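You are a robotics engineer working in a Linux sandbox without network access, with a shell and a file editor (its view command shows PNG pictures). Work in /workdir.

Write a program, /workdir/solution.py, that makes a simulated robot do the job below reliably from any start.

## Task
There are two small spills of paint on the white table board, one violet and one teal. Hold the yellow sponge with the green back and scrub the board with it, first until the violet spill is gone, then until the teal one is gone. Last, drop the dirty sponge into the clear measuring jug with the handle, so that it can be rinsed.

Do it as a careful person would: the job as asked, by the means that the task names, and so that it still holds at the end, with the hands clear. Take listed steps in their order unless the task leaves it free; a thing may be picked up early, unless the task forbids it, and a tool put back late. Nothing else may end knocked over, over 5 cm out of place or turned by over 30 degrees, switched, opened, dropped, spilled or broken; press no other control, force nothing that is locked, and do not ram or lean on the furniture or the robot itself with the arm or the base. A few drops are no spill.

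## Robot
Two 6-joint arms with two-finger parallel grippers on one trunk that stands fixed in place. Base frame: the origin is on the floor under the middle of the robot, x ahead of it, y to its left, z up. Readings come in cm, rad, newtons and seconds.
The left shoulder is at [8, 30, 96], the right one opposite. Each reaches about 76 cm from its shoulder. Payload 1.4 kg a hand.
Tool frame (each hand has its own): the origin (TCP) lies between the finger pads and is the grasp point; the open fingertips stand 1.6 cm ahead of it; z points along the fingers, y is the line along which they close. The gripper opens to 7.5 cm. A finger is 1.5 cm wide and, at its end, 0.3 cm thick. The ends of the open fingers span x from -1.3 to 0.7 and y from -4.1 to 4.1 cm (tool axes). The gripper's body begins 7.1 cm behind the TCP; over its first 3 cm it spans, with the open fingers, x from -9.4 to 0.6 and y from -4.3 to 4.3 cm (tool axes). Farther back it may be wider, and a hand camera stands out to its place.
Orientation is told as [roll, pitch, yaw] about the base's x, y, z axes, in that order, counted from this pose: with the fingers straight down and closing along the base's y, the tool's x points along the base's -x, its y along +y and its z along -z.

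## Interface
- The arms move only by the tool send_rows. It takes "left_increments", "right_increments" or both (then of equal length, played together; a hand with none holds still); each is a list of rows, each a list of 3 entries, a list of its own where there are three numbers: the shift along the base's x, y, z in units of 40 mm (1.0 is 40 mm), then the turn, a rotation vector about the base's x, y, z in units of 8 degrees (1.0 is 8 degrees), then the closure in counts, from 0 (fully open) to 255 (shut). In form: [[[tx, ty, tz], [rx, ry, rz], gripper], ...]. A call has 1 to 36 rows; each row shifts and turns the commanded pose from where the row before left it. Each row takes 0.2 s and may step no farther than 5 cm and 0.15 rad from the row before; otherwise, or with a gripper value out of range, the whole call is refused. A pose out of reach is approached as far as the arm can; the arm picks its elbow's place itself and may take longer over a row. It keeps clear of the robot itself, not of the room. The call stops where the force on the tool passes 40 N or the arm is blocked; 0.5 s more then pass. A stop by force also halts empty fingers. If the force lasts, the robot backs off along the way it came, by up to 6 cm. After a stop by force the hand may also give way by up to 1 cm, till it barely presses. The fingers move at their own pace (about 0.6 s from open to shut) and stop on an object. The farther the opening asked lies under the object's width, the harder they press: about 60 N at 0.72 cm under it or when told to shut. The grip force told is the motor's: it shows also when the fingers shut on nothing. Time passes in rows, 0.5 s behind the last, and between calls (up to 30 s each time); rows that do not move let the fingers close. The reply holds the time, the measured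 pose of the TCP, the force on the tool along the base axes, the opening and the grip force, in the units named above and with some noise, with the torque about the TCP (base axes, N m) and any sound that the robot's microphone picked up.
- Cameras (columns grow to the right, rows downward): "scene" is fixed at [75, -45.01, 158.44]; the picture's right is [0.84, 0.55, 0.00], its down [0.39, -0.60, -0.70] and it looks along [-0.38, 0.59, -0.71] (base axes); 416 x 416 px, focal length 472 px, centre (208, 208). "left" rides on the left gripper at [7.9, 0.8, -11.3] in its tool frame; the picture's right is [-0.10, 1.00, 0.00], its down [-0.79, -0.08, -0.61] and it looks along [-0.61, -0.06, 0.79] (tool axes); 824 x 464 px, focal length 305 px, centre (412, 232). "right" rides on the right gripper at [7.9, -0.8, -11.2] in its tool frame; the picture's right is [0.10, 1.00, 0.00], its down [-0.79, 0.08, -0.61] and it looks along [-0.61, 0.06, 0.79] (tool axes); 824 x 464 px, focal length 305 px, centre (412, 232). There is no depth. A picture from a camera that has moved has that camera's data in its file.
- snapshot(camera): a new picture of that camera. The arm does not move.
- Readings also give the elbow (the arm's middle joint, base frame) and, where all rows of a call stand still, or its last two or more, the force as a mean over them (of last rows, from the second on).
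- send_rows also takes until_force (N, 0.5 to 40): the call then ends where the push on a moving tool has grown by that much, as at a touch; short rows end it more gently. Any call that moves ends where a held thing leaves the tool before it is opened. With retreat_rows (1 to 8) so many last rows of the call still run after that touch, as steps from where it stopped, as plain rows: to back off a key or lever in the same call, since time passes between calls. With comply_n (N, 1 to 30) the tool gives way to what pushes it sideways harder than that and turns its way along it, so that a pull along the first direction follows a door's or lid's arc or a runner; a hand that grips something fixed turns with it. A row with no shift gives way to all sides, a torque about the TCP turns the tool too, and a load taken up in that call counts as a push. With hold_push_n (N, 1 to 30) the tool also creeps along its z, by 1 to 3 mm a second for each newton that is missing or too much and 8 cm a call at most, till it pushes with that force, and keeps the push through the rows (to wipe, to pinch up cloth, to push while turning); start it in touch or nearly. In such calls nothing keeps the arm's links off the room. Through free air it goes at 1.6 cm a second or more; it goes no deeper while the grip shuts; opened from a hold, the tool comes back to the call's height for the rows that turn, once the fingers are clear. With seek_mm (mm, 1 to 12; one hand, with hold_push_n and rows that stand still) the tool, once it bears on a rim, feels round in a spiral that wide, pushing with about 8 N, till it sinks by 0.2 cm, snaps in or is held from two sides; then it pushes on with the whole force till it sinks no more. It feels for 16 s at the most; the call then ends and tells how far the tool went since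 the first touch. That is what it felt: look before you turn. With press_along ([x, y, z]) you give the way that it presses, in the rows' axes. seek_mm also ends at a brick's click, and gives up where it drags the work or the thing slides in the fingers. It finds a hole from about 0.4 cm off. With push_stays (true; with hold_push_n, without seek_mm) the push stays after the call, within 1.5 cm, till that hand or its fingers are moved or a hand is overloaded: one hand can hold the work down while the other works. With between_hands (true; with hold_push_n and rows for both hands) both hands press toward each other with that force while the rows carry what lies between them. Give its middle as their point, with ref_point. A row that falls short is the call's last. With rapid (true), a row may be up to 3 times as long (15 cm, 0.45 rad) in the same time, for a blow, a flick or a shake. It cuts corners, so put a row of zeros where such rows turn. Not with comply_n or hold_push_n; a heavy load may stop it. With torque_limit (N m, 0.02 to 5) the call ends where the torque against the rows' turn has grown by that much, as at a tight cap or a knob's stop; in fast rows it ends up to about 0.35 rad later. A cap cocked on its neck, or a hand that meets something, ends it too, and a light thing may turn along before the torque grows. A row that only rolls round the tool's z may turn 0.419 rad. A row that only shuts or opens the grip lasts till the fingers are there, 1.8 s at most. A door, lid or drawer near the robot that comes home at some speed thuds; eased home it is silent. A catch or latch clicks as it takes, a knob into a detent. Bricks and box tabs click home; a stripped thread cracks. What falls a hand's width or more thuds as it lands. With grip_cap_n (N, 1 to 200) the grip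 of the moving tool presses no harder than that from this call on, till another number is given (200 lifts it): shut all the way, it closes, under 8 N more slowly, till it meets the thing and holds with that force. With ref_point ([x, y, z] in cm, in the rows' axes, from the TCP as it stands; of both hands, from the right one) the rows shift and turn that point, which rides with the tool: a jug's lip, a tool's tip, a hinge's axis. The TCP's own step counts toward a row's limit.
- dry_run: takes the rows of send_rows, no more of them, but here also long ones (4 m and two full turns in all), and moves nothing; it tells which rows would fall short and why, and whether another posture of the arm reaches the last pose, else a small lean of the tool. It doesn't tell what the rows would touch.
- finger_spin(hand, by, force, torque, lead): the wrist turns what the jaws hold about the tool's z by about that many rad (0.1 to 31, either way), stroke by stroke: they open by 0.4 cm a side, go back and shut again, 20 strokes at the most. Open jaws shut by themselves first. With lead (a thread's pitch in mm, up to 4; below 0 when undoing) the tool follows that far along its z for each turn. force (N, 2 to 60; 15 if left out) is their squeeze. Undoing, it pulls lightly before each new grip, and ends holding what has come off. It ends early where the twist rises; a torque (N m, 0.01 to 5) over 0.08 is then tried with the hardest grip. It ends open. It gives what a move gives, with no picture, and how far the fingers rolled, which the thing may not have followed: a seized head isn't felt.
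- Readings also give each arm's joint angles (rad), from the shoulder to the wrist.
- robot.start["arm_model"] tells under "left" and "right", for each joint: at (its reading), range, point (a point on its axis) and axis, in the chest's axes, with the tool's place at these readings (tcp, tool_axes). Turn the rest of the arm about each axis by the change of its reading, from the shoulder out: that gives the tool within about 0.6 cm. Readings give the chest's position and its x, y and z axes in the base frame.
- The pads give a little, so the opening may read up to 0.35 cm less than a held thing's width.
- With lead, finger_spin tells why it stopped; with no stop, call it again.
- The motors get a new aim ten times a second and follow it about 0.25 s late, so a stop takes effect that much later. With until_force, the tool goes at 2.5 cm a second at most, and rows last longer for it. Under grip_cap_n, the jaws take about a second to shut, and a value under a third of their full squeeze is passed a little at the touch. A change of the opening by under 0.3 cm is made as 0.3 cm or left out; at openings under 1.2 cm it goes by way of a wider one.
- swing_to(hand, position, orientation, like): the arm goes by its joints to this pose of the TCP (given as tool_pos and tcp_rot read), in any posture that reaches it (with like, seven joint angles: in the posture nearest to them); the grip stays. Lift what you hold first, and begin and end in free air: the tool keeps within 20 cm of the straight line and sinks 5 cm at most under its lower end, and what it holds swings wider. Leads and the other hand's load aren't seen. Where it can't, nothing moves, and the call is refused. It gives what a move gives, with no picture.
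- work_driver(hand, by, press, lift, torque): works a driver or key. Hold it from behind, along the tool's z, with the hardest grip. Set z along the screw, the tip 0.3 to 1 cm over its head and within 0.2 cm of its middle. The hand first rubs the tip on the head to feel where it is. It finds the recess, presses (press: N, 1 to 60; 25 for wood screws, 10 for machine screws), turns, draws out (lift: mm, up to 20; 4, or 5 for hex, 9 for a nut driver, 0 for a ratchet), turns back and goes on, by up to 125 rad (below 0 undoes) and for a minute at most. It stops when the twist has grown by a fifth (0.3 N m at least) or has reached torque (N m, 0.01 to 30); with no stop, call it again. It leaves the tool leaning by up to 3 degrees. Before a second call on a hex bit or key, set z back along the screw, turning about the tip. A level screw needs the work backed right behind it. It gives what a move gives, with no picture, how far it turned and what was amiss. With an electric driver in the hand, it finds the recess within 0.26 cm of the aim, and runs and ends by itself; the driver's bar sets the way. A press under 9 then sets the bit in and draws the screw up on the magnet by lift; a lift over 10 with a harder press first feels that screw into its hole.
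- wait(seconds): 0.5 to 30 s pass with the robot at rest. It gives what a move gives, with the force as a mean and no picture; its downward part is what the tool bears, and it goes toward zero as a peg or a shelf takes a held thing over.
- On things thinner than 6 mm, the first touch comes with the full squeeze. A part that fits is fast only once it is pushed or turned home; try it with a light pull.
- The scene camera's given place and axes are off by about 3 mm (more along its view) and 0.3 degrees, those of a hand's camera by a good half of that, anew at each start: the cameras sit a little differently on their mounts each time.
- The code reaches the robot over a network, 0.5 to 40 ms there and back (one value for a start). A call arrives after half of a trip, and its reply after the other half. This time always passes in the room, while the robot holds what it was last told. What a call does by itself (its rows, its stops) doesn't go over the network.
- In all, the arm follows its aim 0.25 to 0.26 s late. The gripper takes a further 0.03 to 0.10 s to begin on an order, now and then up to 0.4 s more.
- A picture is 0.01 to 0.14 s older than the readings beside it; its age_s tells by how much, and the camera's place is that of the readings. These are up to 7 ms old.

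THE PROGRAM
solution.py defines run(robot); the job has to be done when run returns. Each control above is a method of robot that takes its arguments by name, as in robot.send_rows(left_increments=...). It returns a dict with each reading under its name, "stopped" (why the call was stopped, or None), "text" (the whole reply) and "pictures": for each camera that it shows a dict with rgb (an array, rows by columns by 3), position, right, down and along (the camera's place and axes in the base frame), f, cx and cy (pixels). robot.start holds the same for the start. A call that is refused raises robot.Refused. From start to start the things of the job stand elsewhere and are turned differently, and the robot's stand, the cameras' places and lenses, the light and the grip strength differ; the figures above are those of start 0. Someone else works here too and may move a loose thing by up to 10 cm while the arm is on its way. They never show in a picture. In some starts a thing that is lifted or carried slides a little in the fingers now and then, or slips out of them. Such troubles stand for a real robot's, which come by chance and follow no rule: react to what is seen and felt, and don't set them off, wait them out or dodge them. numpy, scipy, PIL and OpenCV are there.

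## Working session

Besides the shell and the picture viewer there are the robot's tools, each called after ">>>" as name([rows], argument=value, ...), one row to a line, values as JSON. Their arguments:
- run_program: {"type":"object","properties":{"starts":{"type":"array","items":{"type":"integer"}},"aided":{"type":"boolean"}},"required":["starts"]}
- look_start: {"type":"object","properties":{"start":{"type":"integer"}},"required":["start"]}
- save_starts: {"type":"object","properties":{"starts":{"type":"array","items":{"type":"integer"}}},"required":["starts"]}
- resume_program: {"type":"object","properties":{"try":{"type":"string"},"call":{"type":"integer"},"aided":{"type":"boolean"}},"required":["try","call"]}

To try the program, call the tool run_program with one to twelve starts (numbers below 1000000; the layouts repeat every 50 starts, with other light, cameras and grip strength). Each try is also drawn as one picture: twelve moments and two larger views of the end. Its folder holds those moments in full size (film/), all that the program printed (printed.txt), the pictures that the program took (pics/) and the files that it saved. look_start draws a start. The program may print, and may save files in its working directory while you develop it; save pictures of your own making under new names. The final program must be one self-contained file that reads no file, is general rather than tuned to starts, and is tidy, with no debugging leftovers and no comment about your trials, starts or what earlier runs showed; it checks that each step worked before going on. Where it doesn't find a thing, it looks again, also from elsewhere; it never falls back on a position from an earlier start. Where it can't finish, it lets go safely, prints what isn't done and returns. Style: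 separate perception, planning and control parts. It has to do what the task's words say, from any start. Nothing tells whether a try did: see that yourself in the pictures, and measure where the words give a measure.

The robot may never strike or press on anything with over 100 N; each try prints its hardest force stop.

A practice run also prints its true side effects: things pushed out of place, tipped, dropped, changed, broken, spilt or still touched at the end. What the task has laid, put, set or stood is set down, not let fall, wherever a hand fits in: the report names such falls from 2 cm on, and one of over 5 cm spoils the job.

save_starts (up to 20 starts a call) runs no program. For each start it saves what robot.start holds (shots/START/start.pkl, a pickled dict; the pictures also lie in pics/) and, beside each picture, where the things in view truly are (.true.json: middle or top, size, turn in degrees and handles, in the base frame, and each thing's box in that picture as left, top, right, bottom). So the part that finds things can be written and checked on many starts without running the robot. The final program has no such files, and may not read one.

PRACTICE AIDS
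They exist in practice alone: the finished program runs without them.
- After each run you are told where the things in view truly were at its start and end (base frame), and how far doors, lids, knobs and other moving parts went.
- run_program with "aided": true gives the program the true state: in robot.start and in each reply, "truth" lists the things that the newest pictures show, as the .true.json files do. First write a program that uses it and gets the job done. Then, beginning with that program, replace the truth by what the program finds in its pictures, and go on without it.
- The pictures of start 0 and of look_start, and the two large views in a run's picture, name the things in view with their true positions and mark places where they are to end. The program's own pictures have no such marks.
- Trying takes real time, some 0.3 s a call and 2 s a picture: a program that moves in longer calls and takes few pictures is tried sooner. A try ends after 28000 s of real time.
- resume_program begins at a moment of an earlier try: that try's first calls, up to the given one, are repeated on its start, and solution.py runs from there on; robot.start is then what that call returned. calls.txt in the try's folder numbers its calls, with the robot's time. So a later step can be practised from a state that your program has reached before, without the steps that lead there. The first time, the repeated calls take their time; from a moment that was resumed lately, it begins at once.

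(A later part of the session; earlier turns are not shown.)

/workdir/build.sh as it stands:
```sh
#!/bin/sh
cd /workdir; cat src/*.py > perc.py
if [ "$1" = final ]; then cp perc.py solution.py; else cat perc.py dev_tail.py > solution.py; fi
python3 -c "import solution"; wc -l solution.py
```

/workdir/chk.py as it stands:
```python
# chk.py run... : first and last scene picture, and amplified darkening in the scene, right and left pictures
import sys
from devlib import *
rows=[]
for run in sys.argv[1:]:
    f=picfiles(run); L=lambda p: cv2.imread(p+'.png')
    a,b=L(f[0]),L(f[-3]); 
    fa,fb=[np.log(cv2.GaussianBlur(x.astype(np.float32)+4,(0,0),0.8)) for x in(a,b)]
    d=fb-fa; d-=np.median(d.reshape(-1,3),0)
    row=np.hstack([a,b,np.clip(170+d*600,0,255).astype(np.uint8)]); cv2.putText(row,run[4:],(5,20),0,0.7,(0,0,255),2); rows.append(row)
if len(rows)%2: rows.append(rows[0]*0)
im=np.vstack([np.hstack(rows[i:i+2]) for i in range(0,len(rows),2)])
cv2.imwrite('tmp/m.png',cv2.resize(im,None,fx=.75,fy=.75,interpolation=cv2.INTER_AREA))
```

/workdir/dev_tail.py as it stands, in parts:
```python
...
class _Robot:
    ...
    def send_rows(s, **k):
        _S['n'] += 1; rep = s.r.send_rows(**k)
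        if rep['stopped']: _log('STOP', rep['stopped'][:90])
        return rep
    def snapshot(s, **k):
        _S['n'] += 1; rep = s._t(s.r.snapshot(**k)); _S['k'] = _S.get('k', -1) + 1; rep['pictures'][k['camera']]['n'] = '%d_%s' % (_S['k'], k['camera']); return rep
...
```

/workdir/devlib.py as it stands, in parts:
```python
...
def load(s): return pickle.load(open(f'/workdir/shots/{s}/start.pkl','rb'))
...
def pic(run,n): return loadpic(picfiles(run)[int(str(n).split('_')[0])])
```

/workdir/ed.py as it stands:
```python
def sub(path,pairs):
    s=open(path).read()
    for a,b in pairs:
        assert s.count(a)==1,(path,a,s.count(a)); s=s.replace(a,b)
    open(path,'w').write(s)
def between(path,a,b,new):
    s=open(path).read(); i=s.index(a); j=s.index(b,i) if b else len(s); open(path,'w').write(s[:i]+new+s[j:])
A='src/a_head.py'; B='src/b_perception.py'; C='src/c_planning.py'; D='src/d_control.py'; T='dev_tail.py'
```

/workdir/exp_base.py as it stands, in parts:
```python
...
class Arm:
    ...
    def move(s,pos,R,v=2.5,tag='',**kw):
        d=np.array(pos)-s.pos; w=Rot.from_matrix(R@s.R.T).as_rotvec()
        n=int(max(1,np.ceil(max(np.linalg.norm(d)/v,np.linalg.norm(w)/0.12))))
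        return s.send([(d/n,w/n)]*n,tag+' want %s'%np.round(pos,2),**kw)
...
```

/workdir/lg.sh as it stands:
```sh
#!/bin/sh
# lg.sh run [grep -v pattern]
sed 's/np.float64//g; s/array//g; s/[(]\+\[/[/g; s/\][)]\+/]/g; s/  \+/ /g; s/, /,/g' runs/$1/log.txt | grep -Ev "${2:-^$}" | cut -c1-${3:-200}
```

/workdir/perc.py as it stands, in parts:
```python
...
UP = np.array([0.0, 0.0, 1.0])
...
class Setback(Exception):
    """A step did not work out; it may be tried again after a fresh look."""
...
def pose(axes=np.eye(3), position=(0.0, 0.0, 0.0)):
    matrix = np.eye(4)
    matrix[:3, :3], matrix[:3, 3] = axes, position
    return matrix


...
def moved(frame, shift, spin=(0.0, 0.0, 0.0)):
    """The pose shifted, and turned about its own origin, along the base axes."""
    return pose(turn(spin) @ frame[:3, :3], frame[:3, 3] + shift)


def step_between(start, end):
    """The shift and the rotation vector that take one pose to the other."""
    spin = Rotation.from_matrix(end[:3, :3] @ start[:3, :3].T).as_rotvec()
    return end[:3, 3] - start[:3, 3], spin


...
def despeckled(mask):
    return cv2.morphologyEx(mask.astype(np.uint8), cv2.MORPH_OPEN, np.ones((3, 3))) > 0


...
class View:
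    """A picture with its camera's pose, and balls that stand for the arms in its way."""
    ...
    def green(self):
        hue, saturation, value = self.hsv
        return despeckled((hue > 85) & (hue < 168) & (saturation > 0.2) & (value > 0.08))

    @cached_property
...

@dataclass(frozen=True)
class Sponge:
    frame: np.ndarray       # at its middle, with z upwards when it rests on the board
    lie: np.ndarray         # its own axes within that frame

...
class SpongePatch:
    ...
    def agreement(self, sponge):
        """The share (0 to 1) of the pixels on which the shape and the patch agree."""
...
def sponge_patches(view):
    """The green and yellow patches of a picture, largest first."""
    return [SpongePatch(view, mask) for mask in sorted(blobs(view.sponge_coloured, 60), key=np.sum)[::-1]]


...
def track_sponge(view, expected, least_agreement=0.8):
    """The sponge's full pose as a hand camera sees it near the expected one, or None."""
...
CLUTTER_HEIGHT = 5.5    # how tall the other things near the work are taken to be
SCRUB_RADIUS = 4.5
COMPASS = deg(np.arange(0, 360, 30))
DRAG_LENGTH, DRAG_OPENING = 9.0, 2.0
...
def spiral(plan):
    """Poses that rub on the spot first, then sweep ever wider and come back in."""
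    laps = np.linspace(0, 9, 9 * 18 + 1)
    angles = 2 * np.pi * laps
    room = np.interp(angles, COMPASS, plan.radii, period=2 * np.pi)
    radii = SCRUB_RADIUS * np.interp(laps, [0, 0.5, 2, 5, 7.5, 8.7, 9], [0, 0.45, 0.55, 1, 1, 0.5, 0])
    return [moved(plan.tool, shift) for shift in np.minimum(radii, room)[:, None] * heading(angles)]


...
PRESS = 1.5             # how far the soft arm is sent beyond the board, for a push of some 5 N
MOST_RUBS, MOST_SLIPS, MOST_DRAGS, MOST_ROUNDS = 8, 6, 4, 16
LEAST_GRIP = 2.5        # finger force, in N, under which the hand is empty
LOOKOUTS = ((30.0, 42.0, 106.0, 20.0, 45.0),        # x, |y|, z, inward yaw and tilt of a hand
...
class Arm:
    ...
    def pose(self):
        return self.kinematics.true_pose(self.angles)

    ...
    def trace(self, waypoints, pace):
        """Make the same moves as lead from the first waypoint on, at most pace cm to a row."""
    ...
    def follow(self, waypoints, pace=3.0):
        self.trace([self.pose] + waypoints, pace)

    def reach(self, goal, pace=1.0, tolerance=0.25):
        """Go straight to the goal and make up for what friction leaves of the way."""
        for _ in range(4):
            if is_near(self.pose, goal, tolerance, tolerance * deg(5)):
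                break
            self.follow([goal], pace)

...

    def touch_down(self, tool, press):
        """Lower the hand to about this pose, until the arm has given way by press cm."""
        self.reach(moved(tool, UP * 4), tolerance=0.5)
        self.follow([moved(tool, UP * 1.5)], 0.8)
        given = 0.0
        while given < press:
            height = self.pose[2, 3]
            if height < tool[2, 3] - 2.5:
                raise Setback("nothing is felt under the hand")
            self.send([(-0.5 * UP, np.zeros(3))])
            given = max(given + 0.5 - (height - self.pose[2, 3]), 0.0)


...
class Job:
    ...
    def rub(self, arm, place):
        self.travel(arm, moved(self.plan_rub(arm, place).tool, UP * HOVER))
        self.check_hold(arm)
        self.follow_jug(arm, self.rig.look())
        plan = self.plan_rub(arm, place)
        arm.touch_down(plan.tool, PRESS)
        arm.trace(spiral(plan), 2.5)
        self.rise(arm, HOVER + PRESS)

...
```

View /workdir/tmp/m.png

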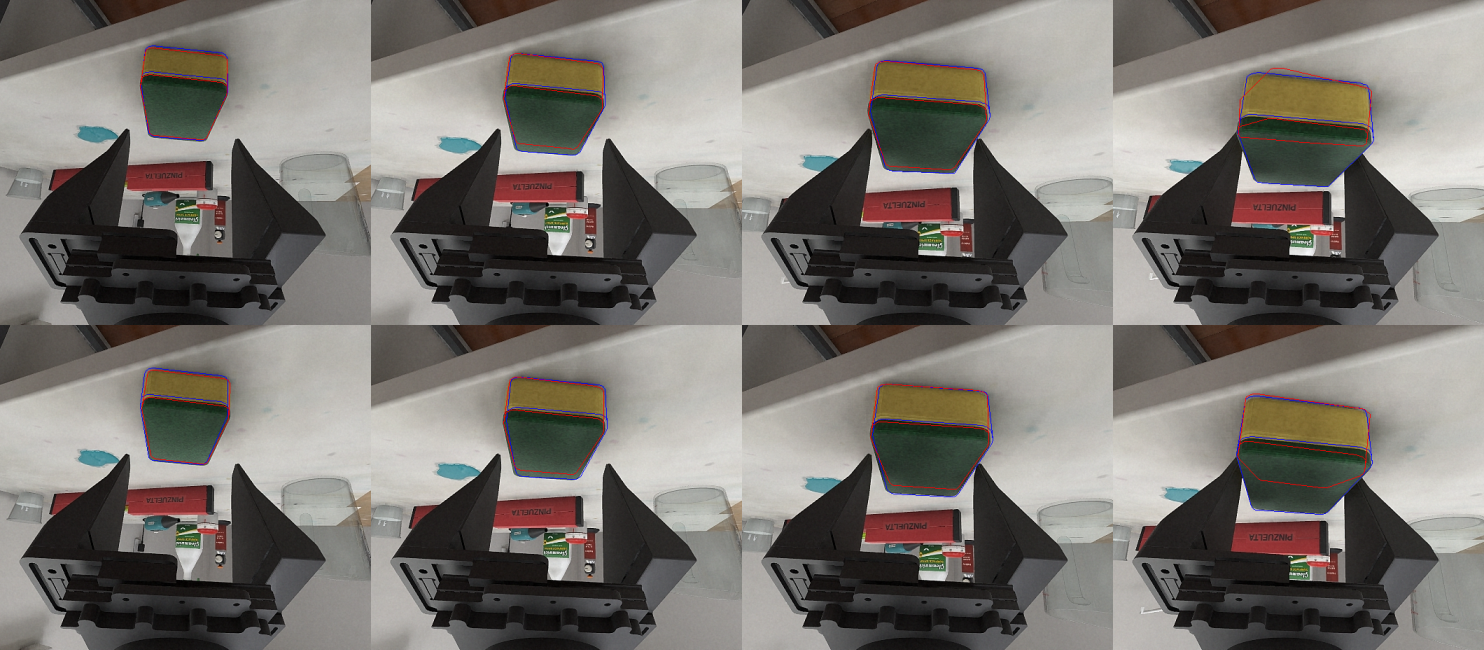

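```bash
cd /workdir && python3 - <<'E'
import perc as P
from devlib import *
np.set_printoptions(precision=2,suppress=True,linewidth=170)
run='015_start411'; V={}
for n,f,b in pickle.load(open(f'runs/{run}/dev.pkl','rb'))['views']: V[int(n.split('_')[0])]=(n,f,b)
v=P.View(pic(run,V[36][0]),*V[36][1:]); h,s,val=v.hsv
print('col x=420'); 
for y in range(160,280,8): print(y,v.rgb[y,420],int(h[y,420]),round(float(s[y,420]),2),round(float(val[y,420]),2))
print('row y=245')
for x in range(280,560,14): print(x,v.rgb[245,x],int(h[245,x]),round(float(s[245,x]),2),round(float(val[245,x]),2))
im=v.rgb[:,:,::-1].copy(); a=im.copy(); a[v.green]=(0,255,0); a[v.dark]=(255,0,0)
cv2.imwrite('tmp/m.png',np.hstack([im,a]))
E
```

```text
col x=420
160 [134 112  52] 45 0.58 0.62
168 [149 130  69] 47 0.51 0.69
176 [19 37 24] 134 0.44 0.18
184 [22 43 26] 135 0.47 0.21
192 [37 65 43] 136 0.42 0.32
200 [49 62 49] 137 0.22 0.3
208 [48 60 50] 141 0.21 0.3
216 [49 59 50] 140 0.19 0.28
224 [50 60 51] 141 0.19 0.29
232 [49 58 48] 133 0.17 0.28
240 [49 58 51] 141 0.16 0.29
248 [61 69 62] 143 0.14 0.33
256 [66 75 67] 144 0.14 0.36
264 [88 99 90] 149 0.1 0.56
272 [175 172 165] 10 0.02 0.83
row y=245
280 [40 39 34] 49 0.09 0.2
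294 [43 40 39] 0 0.05 0.2
308 [43 39 39] 331 0.07 0.21
322 [46 41 41] 7 0.07 0.22
336 [216 214 206] 108 0.0 1.01
350 [52 59 53] 143 0.13 0.28
364 [52 63 56] 150 0.17 0.3
378 [49 59 50] 138 0.18 0.29
392 [60 71 61] 142 0.17 0.33
406 [60 73 63] 141 0.17 0.33
420 [54 62 53] 136 0.15 0.3
434 [56 65 55] 133 0.16 0.31
448 [59 72 62] 144 0.19 0.33
462 [58 67 59] 144 0.15 0.33
476 [63 75 66] 145 0.16 0.34
490 [31 31 28] 72 0.06 0.15
504 [33 34 31] 81 0.05 0.17
518 [45 44 40] 56 0.06 0.22
532 [230 227 222] 229 0.01 1.09
546 [229 229 223] 204 0.01 1.08
```

View /workdir/tmp/m.png

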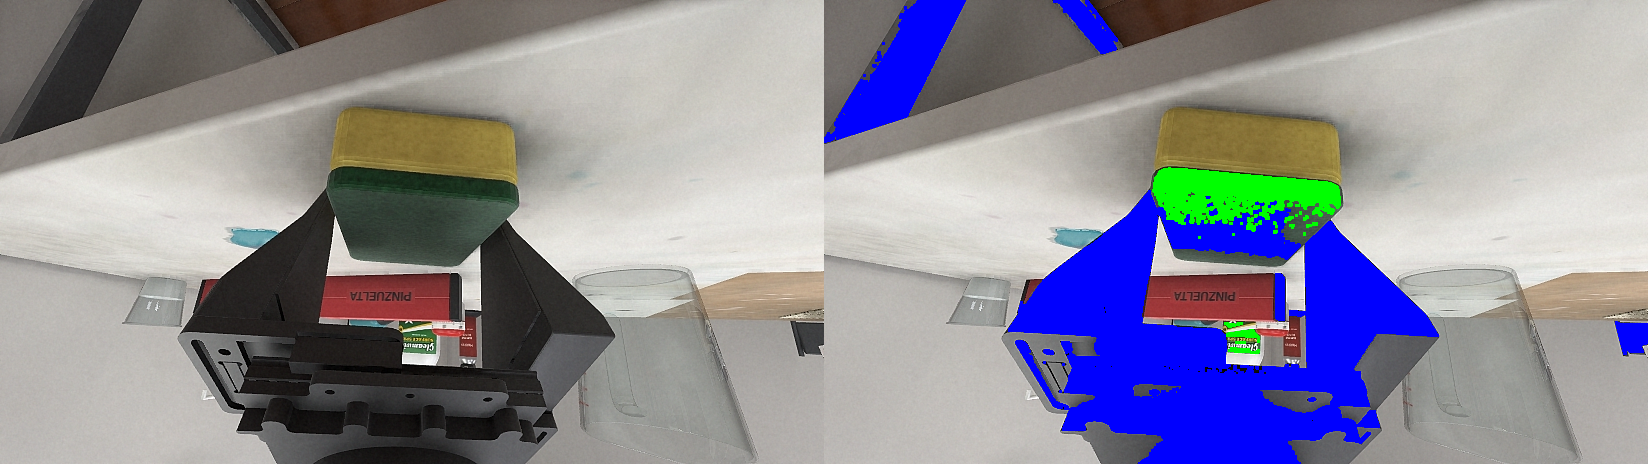

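```bash
cd /workdir && cp perc.py perc_old.py && python3 - <<'E'
from ed import *
sub(B,[('''        hue, saturation, value = self.hsv
        return despeckled((hue > 85) & (hue < 168) & (saturation > 0.2) & (value > 0.08))
''','''        """Plainly green pixels, and the paler ones joined to them: at a slant the back has a sheen."""
        hue, saturation, value = self.hsv
        plain = despeckled((hue > 85) & (hue < 168) & (saturation > 0.2) & (value > 0.08))
        pale = despeckled((hue > 110) & (hue < 168) & (saturation > 0.1) & (value > 0.2) & (value < 0.6))
        labels = cv2.connectedComponents((plain | pale).astype(np.uint8))[1]
        return np.isin(labels, np.unique(labels[plain]))
''')])
E
./build.sh; cat > t_seg.py <<'E'
import perc as N, perc_old as O, sys
from devlib import *
np.set_printoptions(precision=2,suppress=True,linewidth=170)
out=[]
for run in sys.argv[2:]:
    D=pickle.load(open(f'runs/{run}/dev.pkl','rb')); V={}
    for n,f,b in D['views']:
        if n: V[n]=(f,b)
    seen=set()
    for n,e,lie,r in D['track']:
        if n in seen: continue
        seen.add(n); p=pic(run,n); res=[]
        for P in (O,N):
            v=P.View(p,*V[n]); ex=P.Sponge(e,lie); s=P.track_sponge(v,ex,0.0)
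            if s is None: res.append((0,np.nan,np.nan,v.green.sum())); continue
            sh,sp=P.step_between(e,s.frame)
            res.append((max(q.agreement(s) for q in P.sponge_patches(v)[:4]),np.linalg.norm(sh),np.degrees(np.linalg.norm(sp)),v.green.sum()))
        out.append((run,n,*res[0],*res[1]))
pickle.dump(out,open(sys.argv[1],'wb'))
E
(timeout 560 python3 t_seg.py tmp/s1.pkl 014_start300 014_start302 014_start303 014_start305 014_start306 014_start308 014_start309 015_start411 015_start404 &) ; timeout 560 python3 t_seg.py tmp/s2.pkl 014_start312 014_start313 014_start314 014_start318 014_start319 015_start401 015_start407 015_start410 015_start415 015_start417; sleep 20; python3 - <<'E'
import pickle,numpy as np
np.set_printoptions(precision=2,suppress=True,linewidth=170)
o=pickle.load(open('/workdir/tmp/s1.pkl','rb'))+pickle.load(open('/workdir/tmp/s2.pkl','rb'))
a=np.array([x[2:] for x in o],float); print(len(a),np.nanmean(a,0))
d=a[:,4]-a[:,0]
print('better',(d>0.02).sum(),'worse',(d<-0.02).sum())
for k in list(np.argsort(d)[:10])+list(np.argsort(-d)[:10]): print(o[k][:2],a[k])
E
```

```text
1525 solution.py
554 [    0.92     0.78     3.53 10577.9      0.93     0.78     3.42 11200.68]
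better 52 worse 1
('014_start313', '2_left') [   0.81    0.86    9.18 1201.      0.79    2.87    5.19 1267.  ]
('014_start318', '8_right') [   0.92    0.54    2.24 1019.      0.91    0.88    1.55 1078.  ]
('015_start410', '13_left') [   0.94    0.09    5.17 1617.      0.93    1.21    5.01 1757.  ]
('014_start302', '12_left') [   0.95    0.16    2.39 2109.      0.94    0.3     1.99 2251.  ]
('014_start306', '1_right') [   0.96    0.78    2.46 1930.      0.95    1.12    2.1  2030.  ]
('015_start411', '8_right') [   0.97    1.01    1.88 7734.      0.96    1.14    1.76 7841.  ]
('014_start313', '11_right') [   0.95    0.06    3.95 1919.      0.95    0.4     3.31 2012.  ]
('015_start401', '9_right') [   0.97    1.55    3.21 8739.      0.97    1.59    2.83 8907.  ]
('014_start309', '11_right') [   0.95    0.38    3.25 1889.      0.95    1.05    3.08 2000.  ]
('014_start314', '7_right') [   0.98    2.76    3.48 8448.      0.97    2.8     3.26 8588.  ]
('015_start411', '36_right') [    0.77     2.07    29.34  8087.       0.98     0.2      2.25 14798.  ]
('014_start318', '2_left') [   0.76    4.6    28.62  496.      0.93    1.45    5.47 1158.  ]
('015_start417', '50_left') [   0.75    3.03   30.02  542.      0.92    1.46    2.93 1229.  ]
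('015_start411', '46_right') [    0.83     1.4     17.47  7778.       0.98     0.28     2.38 14772.  ]
('015_start417', '13_left') [   0.78    3.66    4.78  913.      0.92    1.87    3.37 1230.  ]
('015_start411', '56_right') [    0.84     0.88    12.13  9856.       0.98     0.34     4.43 15839.  ]
('015_start411', '19_right') [    0.89     0.51     6.29 12786.       0.98     0.37     4.98 17396.  ]
('014_start309', '19_right') [    0.89     0.4      5.94 12982.       0.98     0.33     4.3  17007.  ]
('015_start411', '49_left') [   0.84    0.4     9.5   846.      0.93    1.41    2.64 1211.  ]
('014_start309', '51_left') [   0.85    1.26   10.63 4183.      0.94    1.6     5.72 5607.  ]
```

```bash
cd /workdir && python3 - <<'E'
from ed import *
between(D,'''    def touch_down(self, tool, press):''','''

@dataclass
class Chore''','''    def gets_through(self, move, *arguments):
        """Make a move that presses on the sponge, and tell whether it ran to its end.

        The sponge can give so much that the robot stops as for a slip, and that takes the push off.
        """
        try:
            move(*arguments)
        except Slip:
            if not self.feels_sponge:
                raise
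            return False
        return True

    def touch_down(self, tool, press):
        """Lower the hand to about this pose, until the arm has given way by press cm."""
        self.reach(moved(tool, UP * 4), tolerance=0.5)
        self.follow([moved(tool, UP * 1.5)], 0.8)
        given = 0.0
        for _ in range(MOST_STEPS_DOWN):
            height = self.pose[2, 3]
            if height < tool[2, 3] - 2.5:
                break
            done = self.gets_through(self.send, [(-0.5 * UP, np.zeros(3))])
            given = max(given + 0.5 - (height - self.pose[2, 3]), 0.0) if done else 0.0
            if given >= press:
                return
        raise Setback("the hand does not come to bear on the board")

    def wipe(self, path):
        """Go along the path with the push that was built up, and renew the push after a stop."""
        start, *path = path
        while path:
            lap = path[:ROWS_PER_LAP]
            if self.gets_through(self.trace, [start] + lap, 2.5):
                start, path = lap[-1], path[len(lap):]
            else:
                reached = np.argmin([np.linalg.norm((tool - self.pose)[:2, 3]) for tool in lap])
                start = moved(self.pose, UP * (lap[0][2, 3] + PRESS - self.pose[2, 3]))
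                path = path[reached + 1:]
''')
sub(D,[('''        arm.trace(spiral(plan), 2.5)
''','''        arm.wipe(spiral(plan))
'''),
('''MOST_RUBS, MOST_SLIPS, MOST_DRAGS, MOST_ROUNDS = 8, 6, 4, 16
''','''MOST_RUBS, MOST_SLIPS, MOST_DRAGS, MOST_ROUNDS, MOST_STEPS_DOWN = 8, 6, 4, 16, 30
''')])
sub(C,[('''np.linspace(0, 9, 9 * 18 + 1)''','''np.linspace(0, 9, 9 * ROWS_PER_LAP + 1)'''),
('''SCRUB_RADIUS = 4.5
''','''SCRUB_RADIUS, ROWS_PER_LAP = 4.5, 18
''')])
E
./build.sh; python3 t_perc.py 2>&1 | tail -32
```

```text
1553 solution.py
1 [173, 165, 152] ['sponge e1.5 ag0.88', 'violet [1.3 0.7] r3.6', 'teal [1.5 0.8] r3.8']
6 [180, 176, 165] ['jug none']
9 [233, 227, 216] ['sponge e0.4 ag0.73']
11 [203, 187, 165] ['sponge e1.1 ag0.91', 'jug e1.2']
18 [182, 178, 168] ['teal none']
218 [176, 187, 182] ['sponge e1.0 ag0.83', 'teal [ 1.1 -0.7] r3.8']
252 [218, 213, 200] ['sponge e0.8 ag0.88']
255 [191, 194, 187] ['sponge e1.1 ag0.96', 'jug e1.1']
256 [214, 197, 180] ['sponge e1.3 ag0.95', 'violet [-0.5  1.3] r3.6', 'teal [-0.7  1.1] r3.7', 'jug e1.2']
258 [145, 143, 134] ['sponge e1.2 ag0.93', 'teal [-0.4 -1.2] r3.8']
262 [129, 129, 102] ['sponge e1.1 ag0.88', 'violet [ 1.1 -0.7] r3.5']
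264 [212, 207, 193] ['jug e1.2']
60 white range [129 121  88] [247 232 223] saturated []
```

```bash
cd /workdir && sed 's/import perc as P/import perc_old as P/' t_perc.py > tmp/t_perc_old.py && PYTHONPATH=. python3 tmp/t_perc_old.py 2>&1 | head -6; (echo "_KINDS=['fall_low','fall_teal','slide','fall_high','fall_teal','fall_low']; _SKIP=False"; cat faults.py) >> solution.py; python3 -c "import solution"
```

```text
Traceback (most recent call last):
  File "/workdir/tmp/t_perc_old.py", line 2, in <module>
    import sys,perc as P
  File "/workdir/perc.py", line 12, in <module>
    import cv2
ModuleNotFoundError: No module named 'cv2'
```

>>> run_program(starts=[416,411,417,401,404,407,410,415], aided=true)

```text
start 416: the program ran to its end; ended at 281 s after 209 calls; force stops 0; side effects: none; picture: runs/016_start416/film.png
truly, at the start (base frame, cm): sponge middle [51.1, -2.8, 77.6]; measuring jug middle [49.5, 17.5, 83.2], turned -45.0 degrees; paper towel middle [68.8, 41.1, 76.0], its own corners [[49.1, 39.6, 76.1], [70.3, 21.4, 76.0], [88.4, 42.7, 76.0], [67.2, 60.8, 76.1]], 100% lying open; spirit level middle [70.4, -8.8, 78.6], turned -45.0 degrees; dial middle [78.5, 17.7, 80.8], turned to 0.0 degrees (shut 0.0, open 355.0); cream grip mat middle [30.3, 68.5, 76.2], turned -35.0 degrees; paint tray middle [26.5, 69.0, 81.1], turned to 0.0 degrees (shut 0.0, open 360.0); timer middle [78.5, 17.7, 77.7], turned -45.0 degrees
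truly, at the end (base frame, cm): sponge middle [48.7, 18.7, 80.9]; measuring jug middle [49.5, 17.5, 83.2], turned -45.0 degrees; paint tray middle [26.5, 69.0, 81.1], turned to 0.0 degrees (shut 0.0, open 360.0); cream grip mat middle [30.3, 68.5, 76.2], turned -35.0 degrees
truly, parts that move: dial turns from 0 (shut) to 355 (open) degrees: 0 at the start, 0 to 0 on the way, 0 at the end; paint tray turns from 0 (shut) to 360 (open) degrees: 0 at the start, 0 to 0 on the way, 0 at the end; medium pump slides from 0 (shut) to 13 (open) mm: -0 at the start, -0 to -0 on the way, -0 at the end; gas knob of the torch turns from 0 (shut) to 90 (open) degrees: 0 at the start, 0 to 0 on the way, 0 at the end; igniter of the torch slides from 0 (shut) to 4 (open) mm: -0 at the start, -0 to -0 on the way, -0 at the end
Setback: the hand does not come to bear on the board
Both spills are gone and the sponge is in the jug.

start 411: the program ran to its end; ended at 187 s after 127 calls; force stops 0; side effects: none; picture: runs/016_start411/film.png
truly, at the start (base frame, cm): sponge middle [50.0, -12.4, 77.6]; measuring jug middle [57.5, 16.4, 83.2], turned 44.0 degrees; paint tray middle [37.1, 65.5, 81.1], turned to 0.0 degrees (shut 0.0, open 360.0); cream grip mat middle [40.9, 65.0, 76.2], turned -35.0 degrees; paper towel middle [79.4, 37.6, 76.0], its own corners [[59.7, 36.0, 76.1], [80.9, 17.9, 76.0], [99.0, 39.1, 76.0], [77.8, 57.2, 76.1]], 100% lying open
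truly, at the end (base frame, cm): sponge middle [56.9, 15.3, 81.0]; measuring jug middle [57.6, 16.4, 83.2], turned 44.0 degrees; paint tray middle [37.1, 65.5, 81.1], turned to 0.0 degrees (shut 0.0, open 360.0); wet bloom painting middle [42.1, 67.0, 83.6], turned -70.0 degrees; turntable middle [37.0, 65.1, 77.9], turned -45.0 degrees; cream grip mat middle [40.9, 65.0, 76.2], turned -35.0 degrees
truly, parts that move: paint tray turns from 0 (shut) to 360 (open) degrees: 0 at the start, 0 to 0 on the way, 0 at the end; dial turns from 0 (shut) to 355 (open) degrees: 0 at the start, 0 to 0 on the way, 0 at the end; medium pump slides from 0 (shut) to 13 (open) mm: -0 at the start, -0 to -0 on the way, -0 at the end; gas knob of the torch turns from 0 (shut) to 90 (open) degrees: 0 at the start, 0 to 0 on the way, 0 at the end; igniter of the torch slides from 0 (shut) to 4 (open) mm: -0 at the start, -0 to -0 on the way, -0 at the end
Both spills are gone and the sponge is in the jug.

start 417: the program ran to its end; ended at 273 s after 186 calls; force stops 0; side effects: none; picture: runs/016_start417/film.png
truly, at the start (base frame, cm): sponge middle [47.5, -16.5, 77.6]; measuring jug middle [58.3, 19.1, 83.2], turned 138.0 degrees; paint tray middle [33.6, 61.9, 81.1], turned to 0.0 degrees (shut 0.0, open 360.0); cream grip mat middle [37.3, 61.4, 76.2], turned -35.0 degrees; wet bloom painting middle [38.5, 63.5, 83.6], turned -70.0 degrees; paper towel middle [75.8, 34.0, 76.0], its own corners [[56.2, 32.5, 76.1], [77.4, 14.4, 76.0], [95.5, 35.6, 76.0], [74.3, 53.7, 76.1]], 100% lying open; spirit level middle [77.4, -15.9, 78.6], turned -45.0 degrees
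truly, at the end (base frame, cm): sponge middle [59.5, 17.8, 81.1]; measuring jug middle [58.3, 19.1, 83.2], turned 138.0 degrees; paint tray middle [33.6, 61.9, 81.1], turned to 0.0 degrees (shut 0.0, open 360.0); wet bloom painting middle [38.5, 63.5, 83.6], turned -70.0 degrees; turntable middle [33.4, 61.6, 77.9], turned -45.0 degrees; cream grip mat middle [37.3, 61.4, 76.2], turned -35.0 degrees
truly, parts that move: paint tray turns from 0 (shut) to 360 (open) degrees: 0 at the start, 0 to 0 on the way, 0 at the end; dial turns from 0 (shut) to 355 (open) degrees: 0 at the start, 0 to 0 on the way, 0 at the end; medium pump slides from 0 (shut) to 13 (open) mm: -0 at the start, -0 to -0 on the way, -0 at the end; gas knob of the torch turns from 0 (shut) to 90 (open) degrees: 0 at the start, 0 to 0 on the way, 0 at the end; igniter of the torch slides from 0 (shut) to 4 (open) mm: -0 at the start, -0 to -0 on the way, -0 at the end; spray cleaner trigger turns from 0 (shut) to 20 (open) degrees: -0 at the start, -0 to -0 on the way, -0 at the end
Setback: the sponge is not properly in the hand
Both spills are gone and the sponge is in the jug.

start 401: the program ran to its end; ended at 221 s after 159 calls; force stops 0; side effects: none; picture: runs/016_start401/film.png
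truly, at the start (base frame, cm): sponge middle [50.3, -13.9, 77.6]; measuring jug middle [58.0, 9.7, 83.2], turned -44.0 degrees; wet bloom painting middle [35.0, 60.0, 83.6], turned -70.0 degrees; paint tray middle [30.0, 58.4, 81.1], turned to 0.0 degrees (shut 0.0, open 360.0); cream grip mat middle [33.8, 57.9, 76.2], turned -35.0 degrees; paper towel middle [72.3, 30.5, 76.0], its own corners [[52.6, 29.0, 76.1], [73.9, 10.8, 76.0], [92.0, 32.1, 76.0], [70.8, 50.2, 76.1]], 100% lying open; spirit level middle [73.9, -19.4, 78.6], turned -45.0 degrees
truly, at the end (base frame, cm): sponge middle [57.3, 10.6, 81.0]; measuring jug middle [58.0, 9.7, 83.2], turned -44.0 degrees; wet bloom painting middle [35.0, 60.0, 83.6], turned -70.0 degrees; paint tray middle [30.0, 58.4, 81.1], turned to 0.0 degrees (shut 0.0, open 360.0); cream grip mat middle [33.8, 57.9, 76.2], turned -35.0 degrees
truly, parts that move: paint tray turns from 0 (shut) to 360 (open) degrees: 0 at the start, 0 to 0 on the way, 0 at the end; dial turns from 0 (shut) to 355 (open) degrees: 0 at the start, 0 to 0 on the way, 0 at the end; gas knob of the torch turns from 0 (shut) to 90 (open) degrees: 0 at the start, 0 to 0 on the way, 0 at the end; igniter of the torch slides from 0 (shut) to 4 (open) mm: -0 at the start, -0 to -0 on the way, -0 at the end; spray cleaner trigger turns from 0 (shut) to 20 (open) degrees: -0 at the start, -0 to -0 on the way, -0 at the end
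Setback: the sponge is not properly in the hand
Both spills are gone and the sponge is in the jug.

start 404: the program ran to its end; ended at 226 s after 167 calls; force stops 0; side effects: none; picture: runs/016_start404/film.png
truly, at the start (base frame, cm): sponge middle [47.6, -8.8, 77.6]; measuring jug middle [47.2, 12.9, 83.2], turned -118.0 degrees; paper towel middle [68.8, 34.0, 76.0], its own corners [[49.1, 32.5, 76.1], [70.3, 14.4, 76.0], [88.4, 35.6, 76.0], [67.2, 53.7, 76.1]], 100% lying open; wet bloom painting middle [31.5, 63.5, 83.6], turned -70.0 degrees; cream grip mat middle [30.3, 61.4, 76.2], turned -35.0 degrees; paint tray middle [26.5, 61.9, 81.1], turned to 0.0 degrees (shut 0.0, open 360.0); spirit level middle [70.4, -15.9, 78.6], turned -45.0 degrees; dial middle [78.5, 10.6, 80.8], turned to 0.0 degrees (shut 0.0, open 355.0); timer middle [78.5, 10.6, 77.7], turned -45.0 degrees
truly, at the end (base frame, cm): sponge middle [48.2, 14.4, 80.9]; measuring jug middle [47.3, 12.9, 83.2], turned -118.0 degrees; wet bloom painting middle [31.5, 63.5, 83.6], turned -70.0 degrees; paint tray middle [26.5, 61.9, 81.1], turned to 0.0 degrees (shut 0.0, open 360.0); cream grip mat middle [30.3, 61.4, 76.2], turned -35.0 degrees
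truly, parts that move: paint tray turns from 0 (shut) to 360 (open) degrees: 0 at the start, 0 to 0 on the way, 0 at the end; dial turns from 0 (shut) to 355 (open) degrees: 0 at the start, 0 to 0 on the way, 0 at the end; gas knob of the torch turns from 0 (shut) to 90 (open) degrees: 0 at the start, 0 to 0 on the way, 0 at the end; igniter of the torch slides from 0 (shut) to 4 (open) mm: -0 at the start, -0 to -0 on the way, -0 at the end
Setback: the sponge is not properly in the hand
Both spills are gone and the sponge is in the jug.

start 407: the program ran to its end; ended at 255 s after 174 calls; force stops 0; side effects: none; picture: runs/016_start407/film.png
truly, at the start (base frame, cm): sponge middle [49.7, -16.2, 77.6]; measuring jug middle [57.5, 14.7, 83.2], turned 38.0 degrees; paper towel middle [75.8, 41.1, 76.0], its own corners [[56.2, 39.6, 76.1], [77.4, 21.4, 76.0], [95.5, 42.7, 76.0], [74.3, 60.8, 76.1]], 100% lying open; paint tray middle [33.6, 69.0, 81.1], turned to 0.0 degrees (shut 0.0, open 360.0); cream grip mat middle [37.3, 68.5, 76.2], turned -35.0 degrees; spirit level middle [77.4, -8.8, 78.6], turned -45.0 degrees
truly, at the end (base frame, cm): sponge middle [56.8, 14.6, 81.1]; measuring jug middle [57.5, 14.7, 83.2], turned 38.0 degrees; paint tray middle [33.6, 69.0, 81.1], turned to 0.0 degrees (shut 0.0, open 360.0); wet bloom painting middle [38.5, 70.6, 83.6], turned -70.0 degrees; turntable middle [33.4, 68.7, 77.9], turned -45.0 degrees; cream grip mat middle [37.3, 68.5, 76.2], turned -35.0 degrees
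truly, parts that move: paint tray turns from 0 (shut) to 360 (open) degrees: 0 at the start, 0 to 0 on the way, 0 at the end; dial turns from 0 (shut) to 355 (open) degrees: 0 at the start, 0 to 0 on the way, 0 at the end; medium pump slides from 0 (shut) to 13 (open) mm: -0 at the start, -0 to -0 on the way, -0 at the end; gas knob of the torch turns from 0 (shut) to 90 (open) degrees: 0 at the start, 0 to 0 on the way, 0 at the end; igniter of the torch slides from 0 (shut) to 4 (open) mm: -0 at the start, -0 to -0 on the way, -0 at the end
Setback: the sponge is not properly in the hand
Both spills are gone and the sponge is in the jug.

start 410: the program ran to its end; ended at 214 s after 154 calls; force stops 0; side effects: none; picture: runs/016_start410/film.png
truly, at the start (base frame, cm): sponge middle [45.0, -10.1, 77.6]; measuring jug middle [57.0, 21.9, 83.2], turned 79.0 degrees; paper towel middle [72.3, 44.7, 76.0], its own corners [[52.6, 43.1, 76.1], [73.9, 25.0, 76.0], [92.0, 46.2, 76.0], [70.8, 64.3, 76.1]], 100% lying open; spirit level middle [73.9, -5.3, 78.6], turned -45.0 degrees; dial middle [82.0, 21.2, 80.8], turned to 0.0 degrees (shut 0.0, open 355.0); cream grip mat middle [33.8, 72.0, 76.2], turned -35.0 degrees; paint tray middle [30.0, 72.5, 81.1], turned to 0.0 degrees (shut 0.0, open 360.0); wet bloom painting middle [35.0, 74.1, 83.6], turned -70.0 degrees; timer middle [82.0, 21.2, 77.7], turned -45.0 degrees
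truly, at the end (base frame, cm): sponge middle [56.9, 20.8, 81.0]; measuring jug middle [57.0, 21.9, 83.2], turned 79.0 degrees; wet bloom painting middle [35.0, 74.1, 83.6], turned -70.0 degrees; paint tray middle [30.0, 72.5, 81.1], turned to 0.0 degrees (shut 0.0, open 360.0); cream grip mat middle [33.8, 72.0, 76.2], turned -35.0 degrees
truly, parts that move: dial turns from 0 (shut) to 355 (open) degrees: 0 at the start, 0 to 0 on the way, 0 at the end; paint tray turns from 0 (shut) to 360 (open) degrees: 0 at the start, 0 to 0 on the way, 0 at the end; medium pump slides from 0 (shut) to 13 (open) mm: -0 at the start, -0 to -0 on the way, -0 at the end; gas knob of the torch turns from 0 (shut) to 90 (open) degrees: 0 at the start, 0 to 0 on the way, 0 at the end; igniter of the torch slides from 0 (shut) to 4 (open) mm: -0 at the start, -0 to -0 on the way, -0 at the end; spray cleaner trigger turns from 0 (shut) to 20 (open) degrees: -0 at the start, -0 to -0 on the way, -0 at the end
Setback: the sponge is not properly in the hand
Both spills are gone and the sponge is in the jug.

start 415: the program ran to its end; ended at 222 s after 161 calls; force stops 0; side effects: none; picture: runs/016_start415/film.png
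truly, at the start (base frame, cm): sponge middle [46.8, -8.1, 77.6]; measuring jug middle [55.5, 21.2, 83.2], turned 127.0 degrees; paper towel middle [68.8, 41.1, 76.0], its own corners [[49.1, 39.6, 76.1], [70.3, 21.4, 76.0], [88.4, 42.7, 76.0], [67.2, 60.8, 76.1]], 100% lying open; spirit level middle [70.4, -8.8, 78.6], turned -45.0 degrees; cream grip mat middle [30.3, 68.5, 76.2], turned -35.0 degrees; paint tray middle [26.5, 69.0, 81.1], turned to 0.0 degrees (shut 0.0, open 360.0); dial middle [78.5, 17.7, 80.8], turned to 0.0 degrees (shut 0.0, open 355.0); timer middle [78.5, 17.7, 77.7], turned -45.0 degrees
truly, at the end (base frame, cm): sponge middle [56.6, 20.3, 80.9]; measuring jug middle [55.6, 21.3, 83.2], turned 128.0 degrees; paint tray middle [26.5, 69.0, 81.1], turned to 0.0 degrees (shut 0.0, open 360.0); cream grip mat middle [30.3, 68.5, 76.2], turned -35.0 degrees
truly, parts that move: paint tray turns from 0 (shut) to 360 (open) degrees: 0 at the start, 0 to 0 on the way, 0 at the end; dial turns from 0 (shut) to 355 (open) degrees: 0 at the start, 0 to 0 on the way, 0 at the end; medium pump slides from 0 (shut) to 13 (open) mm: -0 at the start, -0 to -0 on the way, -0 at the end; gas knob of the torch turns from 0 (shut) to 90 (open) degrees: 0 at the start, 0 to 0 on the way, 0 at the end; igniter of the torch slides from 0 (shut) to 4 (open) mm: -0 at the start, -0 to -0 on the way, -0 at the end; spray cleaner trigger turns from 0 (shut) to 20 (open) degrees: -0 at the start, -0 to -0 on the way, -0 at the end
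Setback: the sponge is not properly in the hand
Both spills are gone and the sponge is in the jug.
```

```bash
cd /workdir; ./lg.sh 016_start416 '^ *[0-9.]+ +[0-9]+ (jug|calib|injug|release)' 150 | sed 's/the held thing left.*//' | head -60; grep -c STOP runs/016*/log.txt | tr '\n' ' '; python3 chk.py 016_start416 016_start411 016_start417 016_start401 016_start404 016_start407 016_start410 016_start415
```

```text
 10.3 8 survey rinsing False sponge [51.28,-1.92,77.6 ],[0.,0.,1.] true [51.1 -2.8 77.6] {'violet': [37.19,6.63],True),'teal': [ 55.43,-14.42],True)}
 33.8 24 survey rinsing False sponge [51.28,-1.91,77.6 ],[0.,0.,1.] true [51.1 -2.8 77.6] {'violet': [37.19,6.63],True),'teal': [ 55.43,-14.42],True)}
 33.8 24 choose right 3.5 [51.28 -1.91 78.4 ] [117. 24. -5.] shift None clutter 0.3
 55.6 47 closed in err in tool [-0.1 -0.25 -0.48] seen-plan [ 0.94 -0.32 0.56] seen-true [1.12 0.56 0.56]
 55.6 48 STOP stopped in row 3 (right hand): 
 60.6 51 hold 3.34 9.8 held [0.23 0. 0.85] seen [0.22 0.18 1.22] pitch 21 ag 0.89 20_right est-true [0.86 0.88 0.18] tcp [51.86 -2.18 86.04] [118. 24.
 64.0 53 hold 3.34 10.0 held [0.23 0. 0.85] seen [0.19 0.18 1.03] pitch 22 ag 0.89 21_right est-true [0.28 0.59 0.14] tcp [49.9 -8.41 87.51] [52. 23. 
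 64.0 55 FAULT slide
 66.7 57 hold 3.34 10.2 held [0.23 0. 0.85] seen [0.18 0.15 1.06] pitch 21 ag 0.89 24_right est-true [0.38 0.71 0.08] tcp [37.37 6.11 86.15] [50. 25. 
 73.1 66 STOP stopped in row 1 (right hand): 
 75.8 68 STOP stopped in row 1 (right hand): 
 77.8 70 STOP stopped in row 1 (right hand): 
 79.4 71 STOP stopped in row 1 (right hand): 
 81.6 73 STOP stopped in row 1 (right hand): 
 84.9 76 STOP stopped in row 1 (right hand): 
 85.9 77 STOP stopped in row 1 (right hand): 
 88.6 79 STOP stopped in row 1 (right hand): 
 90.9 81 STOP stopped in row 1 (right hand): 
 92.6 82 STOP stopped in row 1 (right hand): 
 93.6 83 STOP stopped in row 1 (right hand): 
 94.5 84 STOP stopped in row 1 (right hand): 
 95.5 85 STOP stopped in row 1 (right hand): 
 98.0 88 STOP stopped in row 1 (right hand): 
 99.5 89 STOP stopped in row 1 (right hand): 
101.7 91 STOP stopped in row 1 (right hand): 
104.0 92 SETBACK in touch_down the hand does not come to bear on the board
112.7 98 STOP stopped in row 1 (right hand): 
115.6 100 down [0.32 0.07 0.17] F [-1.4,-0.2,3.0] [32. 24. -0.]
124.7 107 survey rinsing False sponge [51.46,-1.62,77.6 ],[0.,0.,1.] true [51.3 -2.5 77.6] {'violet': [37.19,6.63],True),'teal': [ 55.43,-14.42],True)
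124.7 107 choose right 0.6 [51.46 -1.62 78.4 ] [32. 24. 0.] shift None clutter 3.8
140.0 123 closed in err in tool [ 0.16 -0.03 0.07] seen-plan [ 0.03 -0.44 0.42] seen-true [0.19 0.44 0.42]
140.0 124 STOP stopped in row 2 (right hand): 
144.2 127 hold 3.17 8.7 held [0.49 0. 1.4 ] seen [0.39 0.04 1.88] pitch 21 ag 0.87 37_right est-true [0.42 0.71 0.27] tcp [51.47 -2.05 85.85] [32. 23.
146.5 129 hold 3.17 9.2 held [0.49 0. 1.4 ] seen [0.37 0.08 1.9 ] pitch 21 ag 0.87 38_right est-true [0.39 0.68 0.15] tcp [37.4 6.77 86.62] [50. 25. 0
155.9 141 down [ 0.29 0.32 -0.38] F [-1.7,-2.8,7.6] [50. 24. -0.]
155.9 141 spiral [4.5 3. 3. 3.75 4.5 4.5 4.5 4.5 4.5 4.5 4.5 4.5 ] 0.4
200.5 154 hold 3.17 8.4 held [0.49 0. 1.4 ] seen [0.4 0.07 1.88] pitch 22 ag 0.87 41_right est-true [0.28 0.6 0.05] tcp [50.39 -8.5 87.82] [51. 24. -0
200.5 156 remains violet [] insight 1.00 ['21_right','22_scene','41_right','42_scene']
204.2 159 hold 3.17 8.3 held [0.49 0. 1.4 ] seen [0.39 0.08 1.91] pitch 22 ag 0.87 44_right est-true [0.16 0.94 0.09] tcp [42.15 0.7 87.87] [15. 24. 0
206.9 163 hold 3.17 8.6 held [0.49 0. 1.4 ] seen [0.4 0.03 1.9 ] pitch 22 ag 0.87 47_right est-true [0.02 0.68 0.13] tcp [ 55.46 -14.27 87.3 ] [17. 26
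216.4 175 down [ 0.34 0.16 -0.43] F [-0.2,-0.3,6.7] [17. 24. 0.]
216.4 175 spiral [4.5 4.5 4.5 4.5 4.5 4.5 4.5 4.5 4.5 4.5 4.5 4.5] 0.0
259.7 187 hold 3.17 8.4 held [0.49 0. 1.4 ] seen [0.39 0.08 1.9 ] pitch 23 ag 0.87 50_right est-true [0.15 0.77 0.03] tcp [42.12 0.55 88.41] [16. 24. 
259.7 189 remains teal [] insight 1.00 ['44_right','45_scene','50_right','51_scene']
265.1 192 hold 3.17 8.5 held [0.49 0. 1.4 ] seen [ 0.6 -0.01 2.17] pitch 28 ag 0.85 53_right est-true [ 0.51 0.44 -0.22] tcp [ 45.6 15.87 103.77] [-88
268.6 197 hold 3.17 8.7 held [0.49 0. 1.4 ] seen [ 0.57 -0. 2.15] pitch 28 ag 0.86 56_right est-true [0.63 0.42 0.06] tcp [48.21 18.76 97.74] [-161. 9
281.0 209 survey rinsing True sponge None true [48.7 18.7 80.9] {'violet': [37.19,6.63],True),'teal': [ 55.43,-14.42],True)}
runs/016_start401/log.txt:2 runs/016_start404/log.txt:0 runs/016_start407/log.txt:1 runs/016_start410/log.txt:5 runs/016_start411/log.txt:1 runs/016_start415/log.txt:1 runs/016_start416/log.txt:19 runs/016_start417/log.txt:2 
```

View /workdir/tmp/m.png

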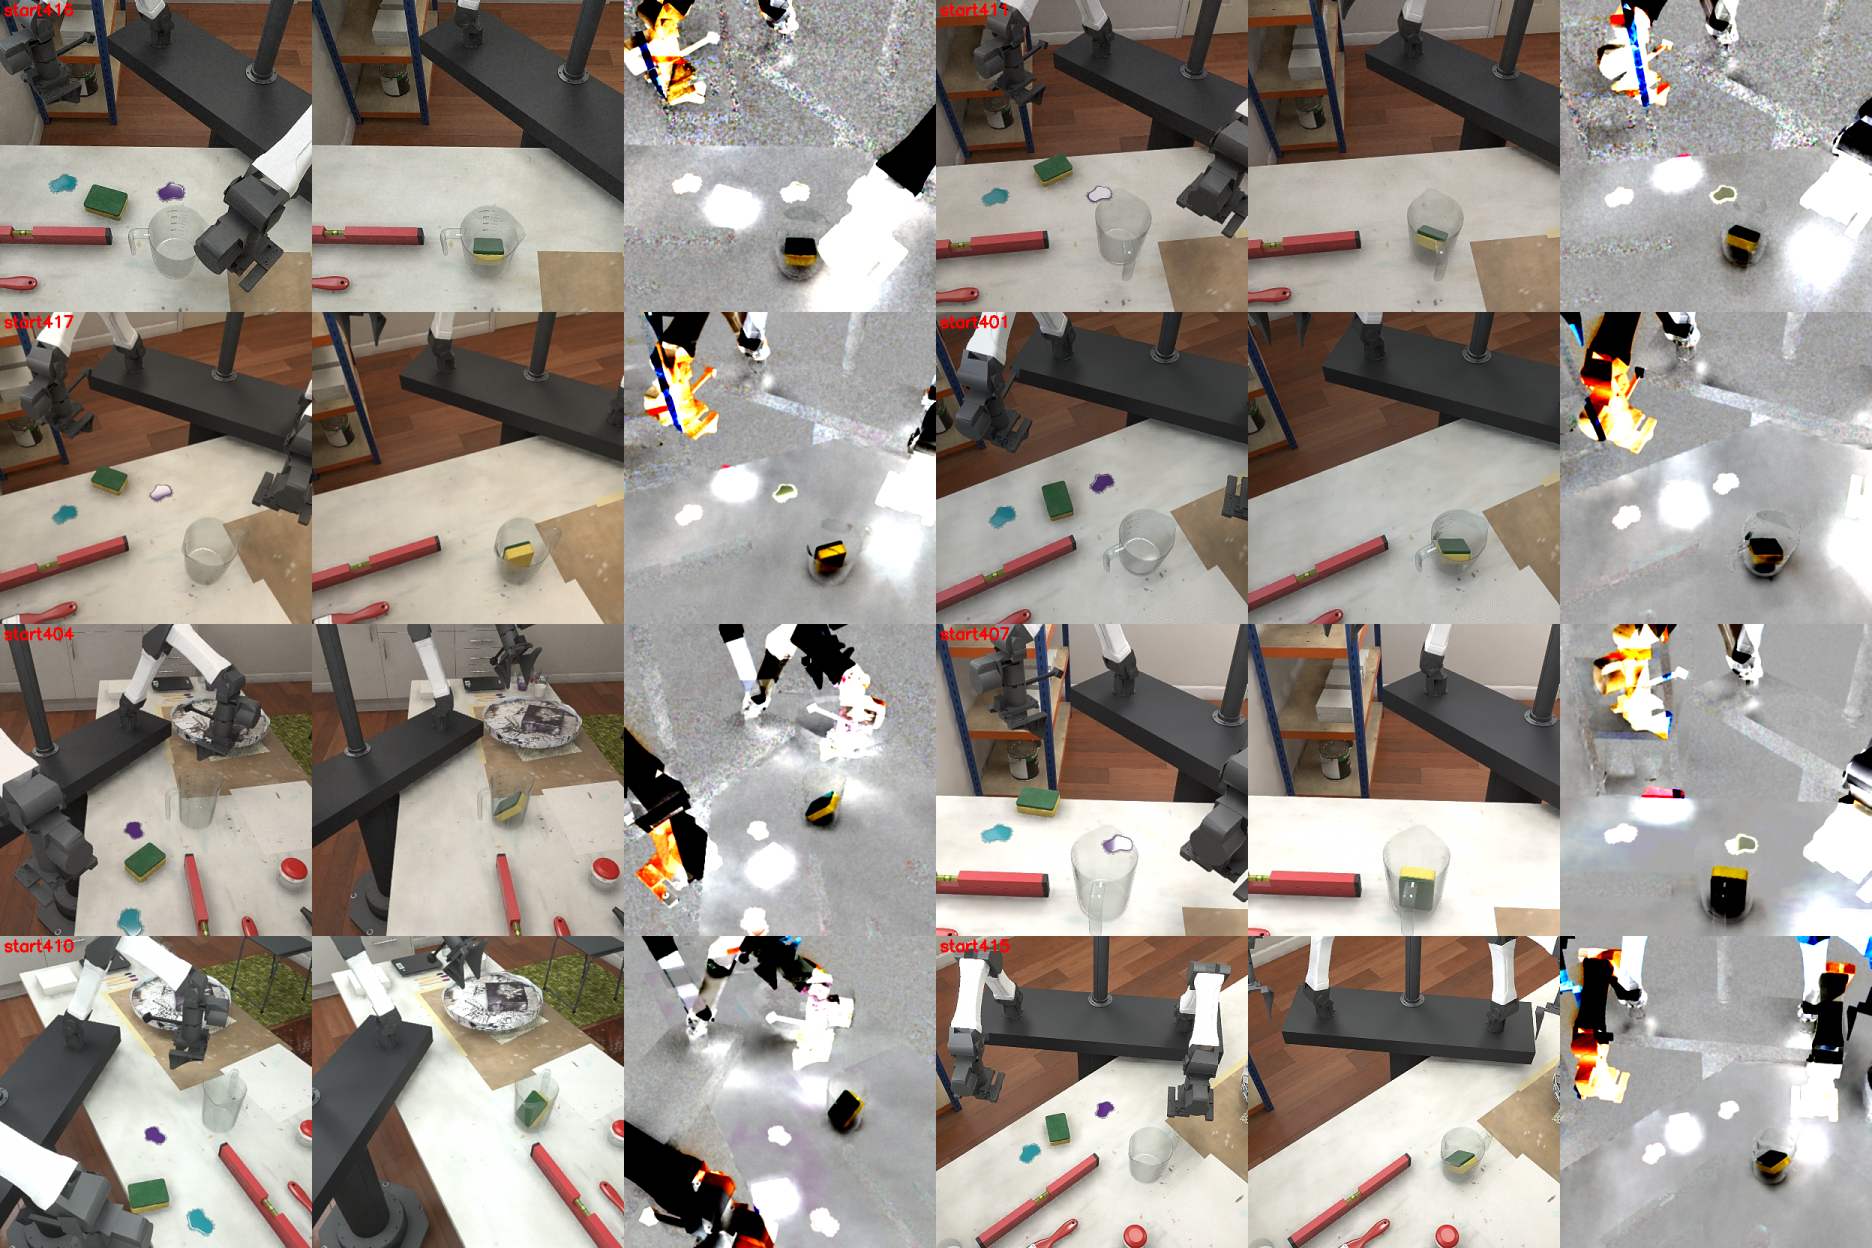

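```bash
cd /workdir && sed -n 60,70p runs/016_start416/calls.txt; cat > solution.py <<'E'
def run(robot):
    def go(dz, c, n=1):
        r = robot.send_rows(right_increments=[[[0, 0, dz / 4], [0, 0, 0], c]] * n)
        print(dz, c, 'z', r['right_tool_pos'][2], 'open', r['right_opening'], 'grip', r['right_finger_force'], 'Fz', r['right_force'][2], (r['stopped'] or '')[:60])
        return r
    s = robot.start
    print(s['right_tool_pos'], s['right_opening'], s['right_finger_force'])
    for k in range(9): r = go(-0.5, 146)
    print(r['text'][:400])
    go(1.5, 146, 3); go(0, 146, 2); go(0, 157, 3); go(0, 157, 3)
    go(-0.8, 157, 3)
    for k in range(8): go(-0.5, 157)
    go(1.5, 157, 4); go(0, 157, 2); go(0, 170, 3); go(0, 170, 3)
    go(-0.8, 170, 3)
    for k in range(8): go(-0.5, 170)
    robot.snapshot(camera='right')
E
```

```text
60 68.5 s send_rows
61 69.4 s send_rows
62 70.9 s send_rows
63 71.7 s send_rows
64 72.4 s send_rows
65 73.1 s send_rows
66 74.6 s send_rows
67 75.8 s send_rows
68 77.1 s send_rows
69 77.8 s send_rows
70 79.4 s send_rows
```

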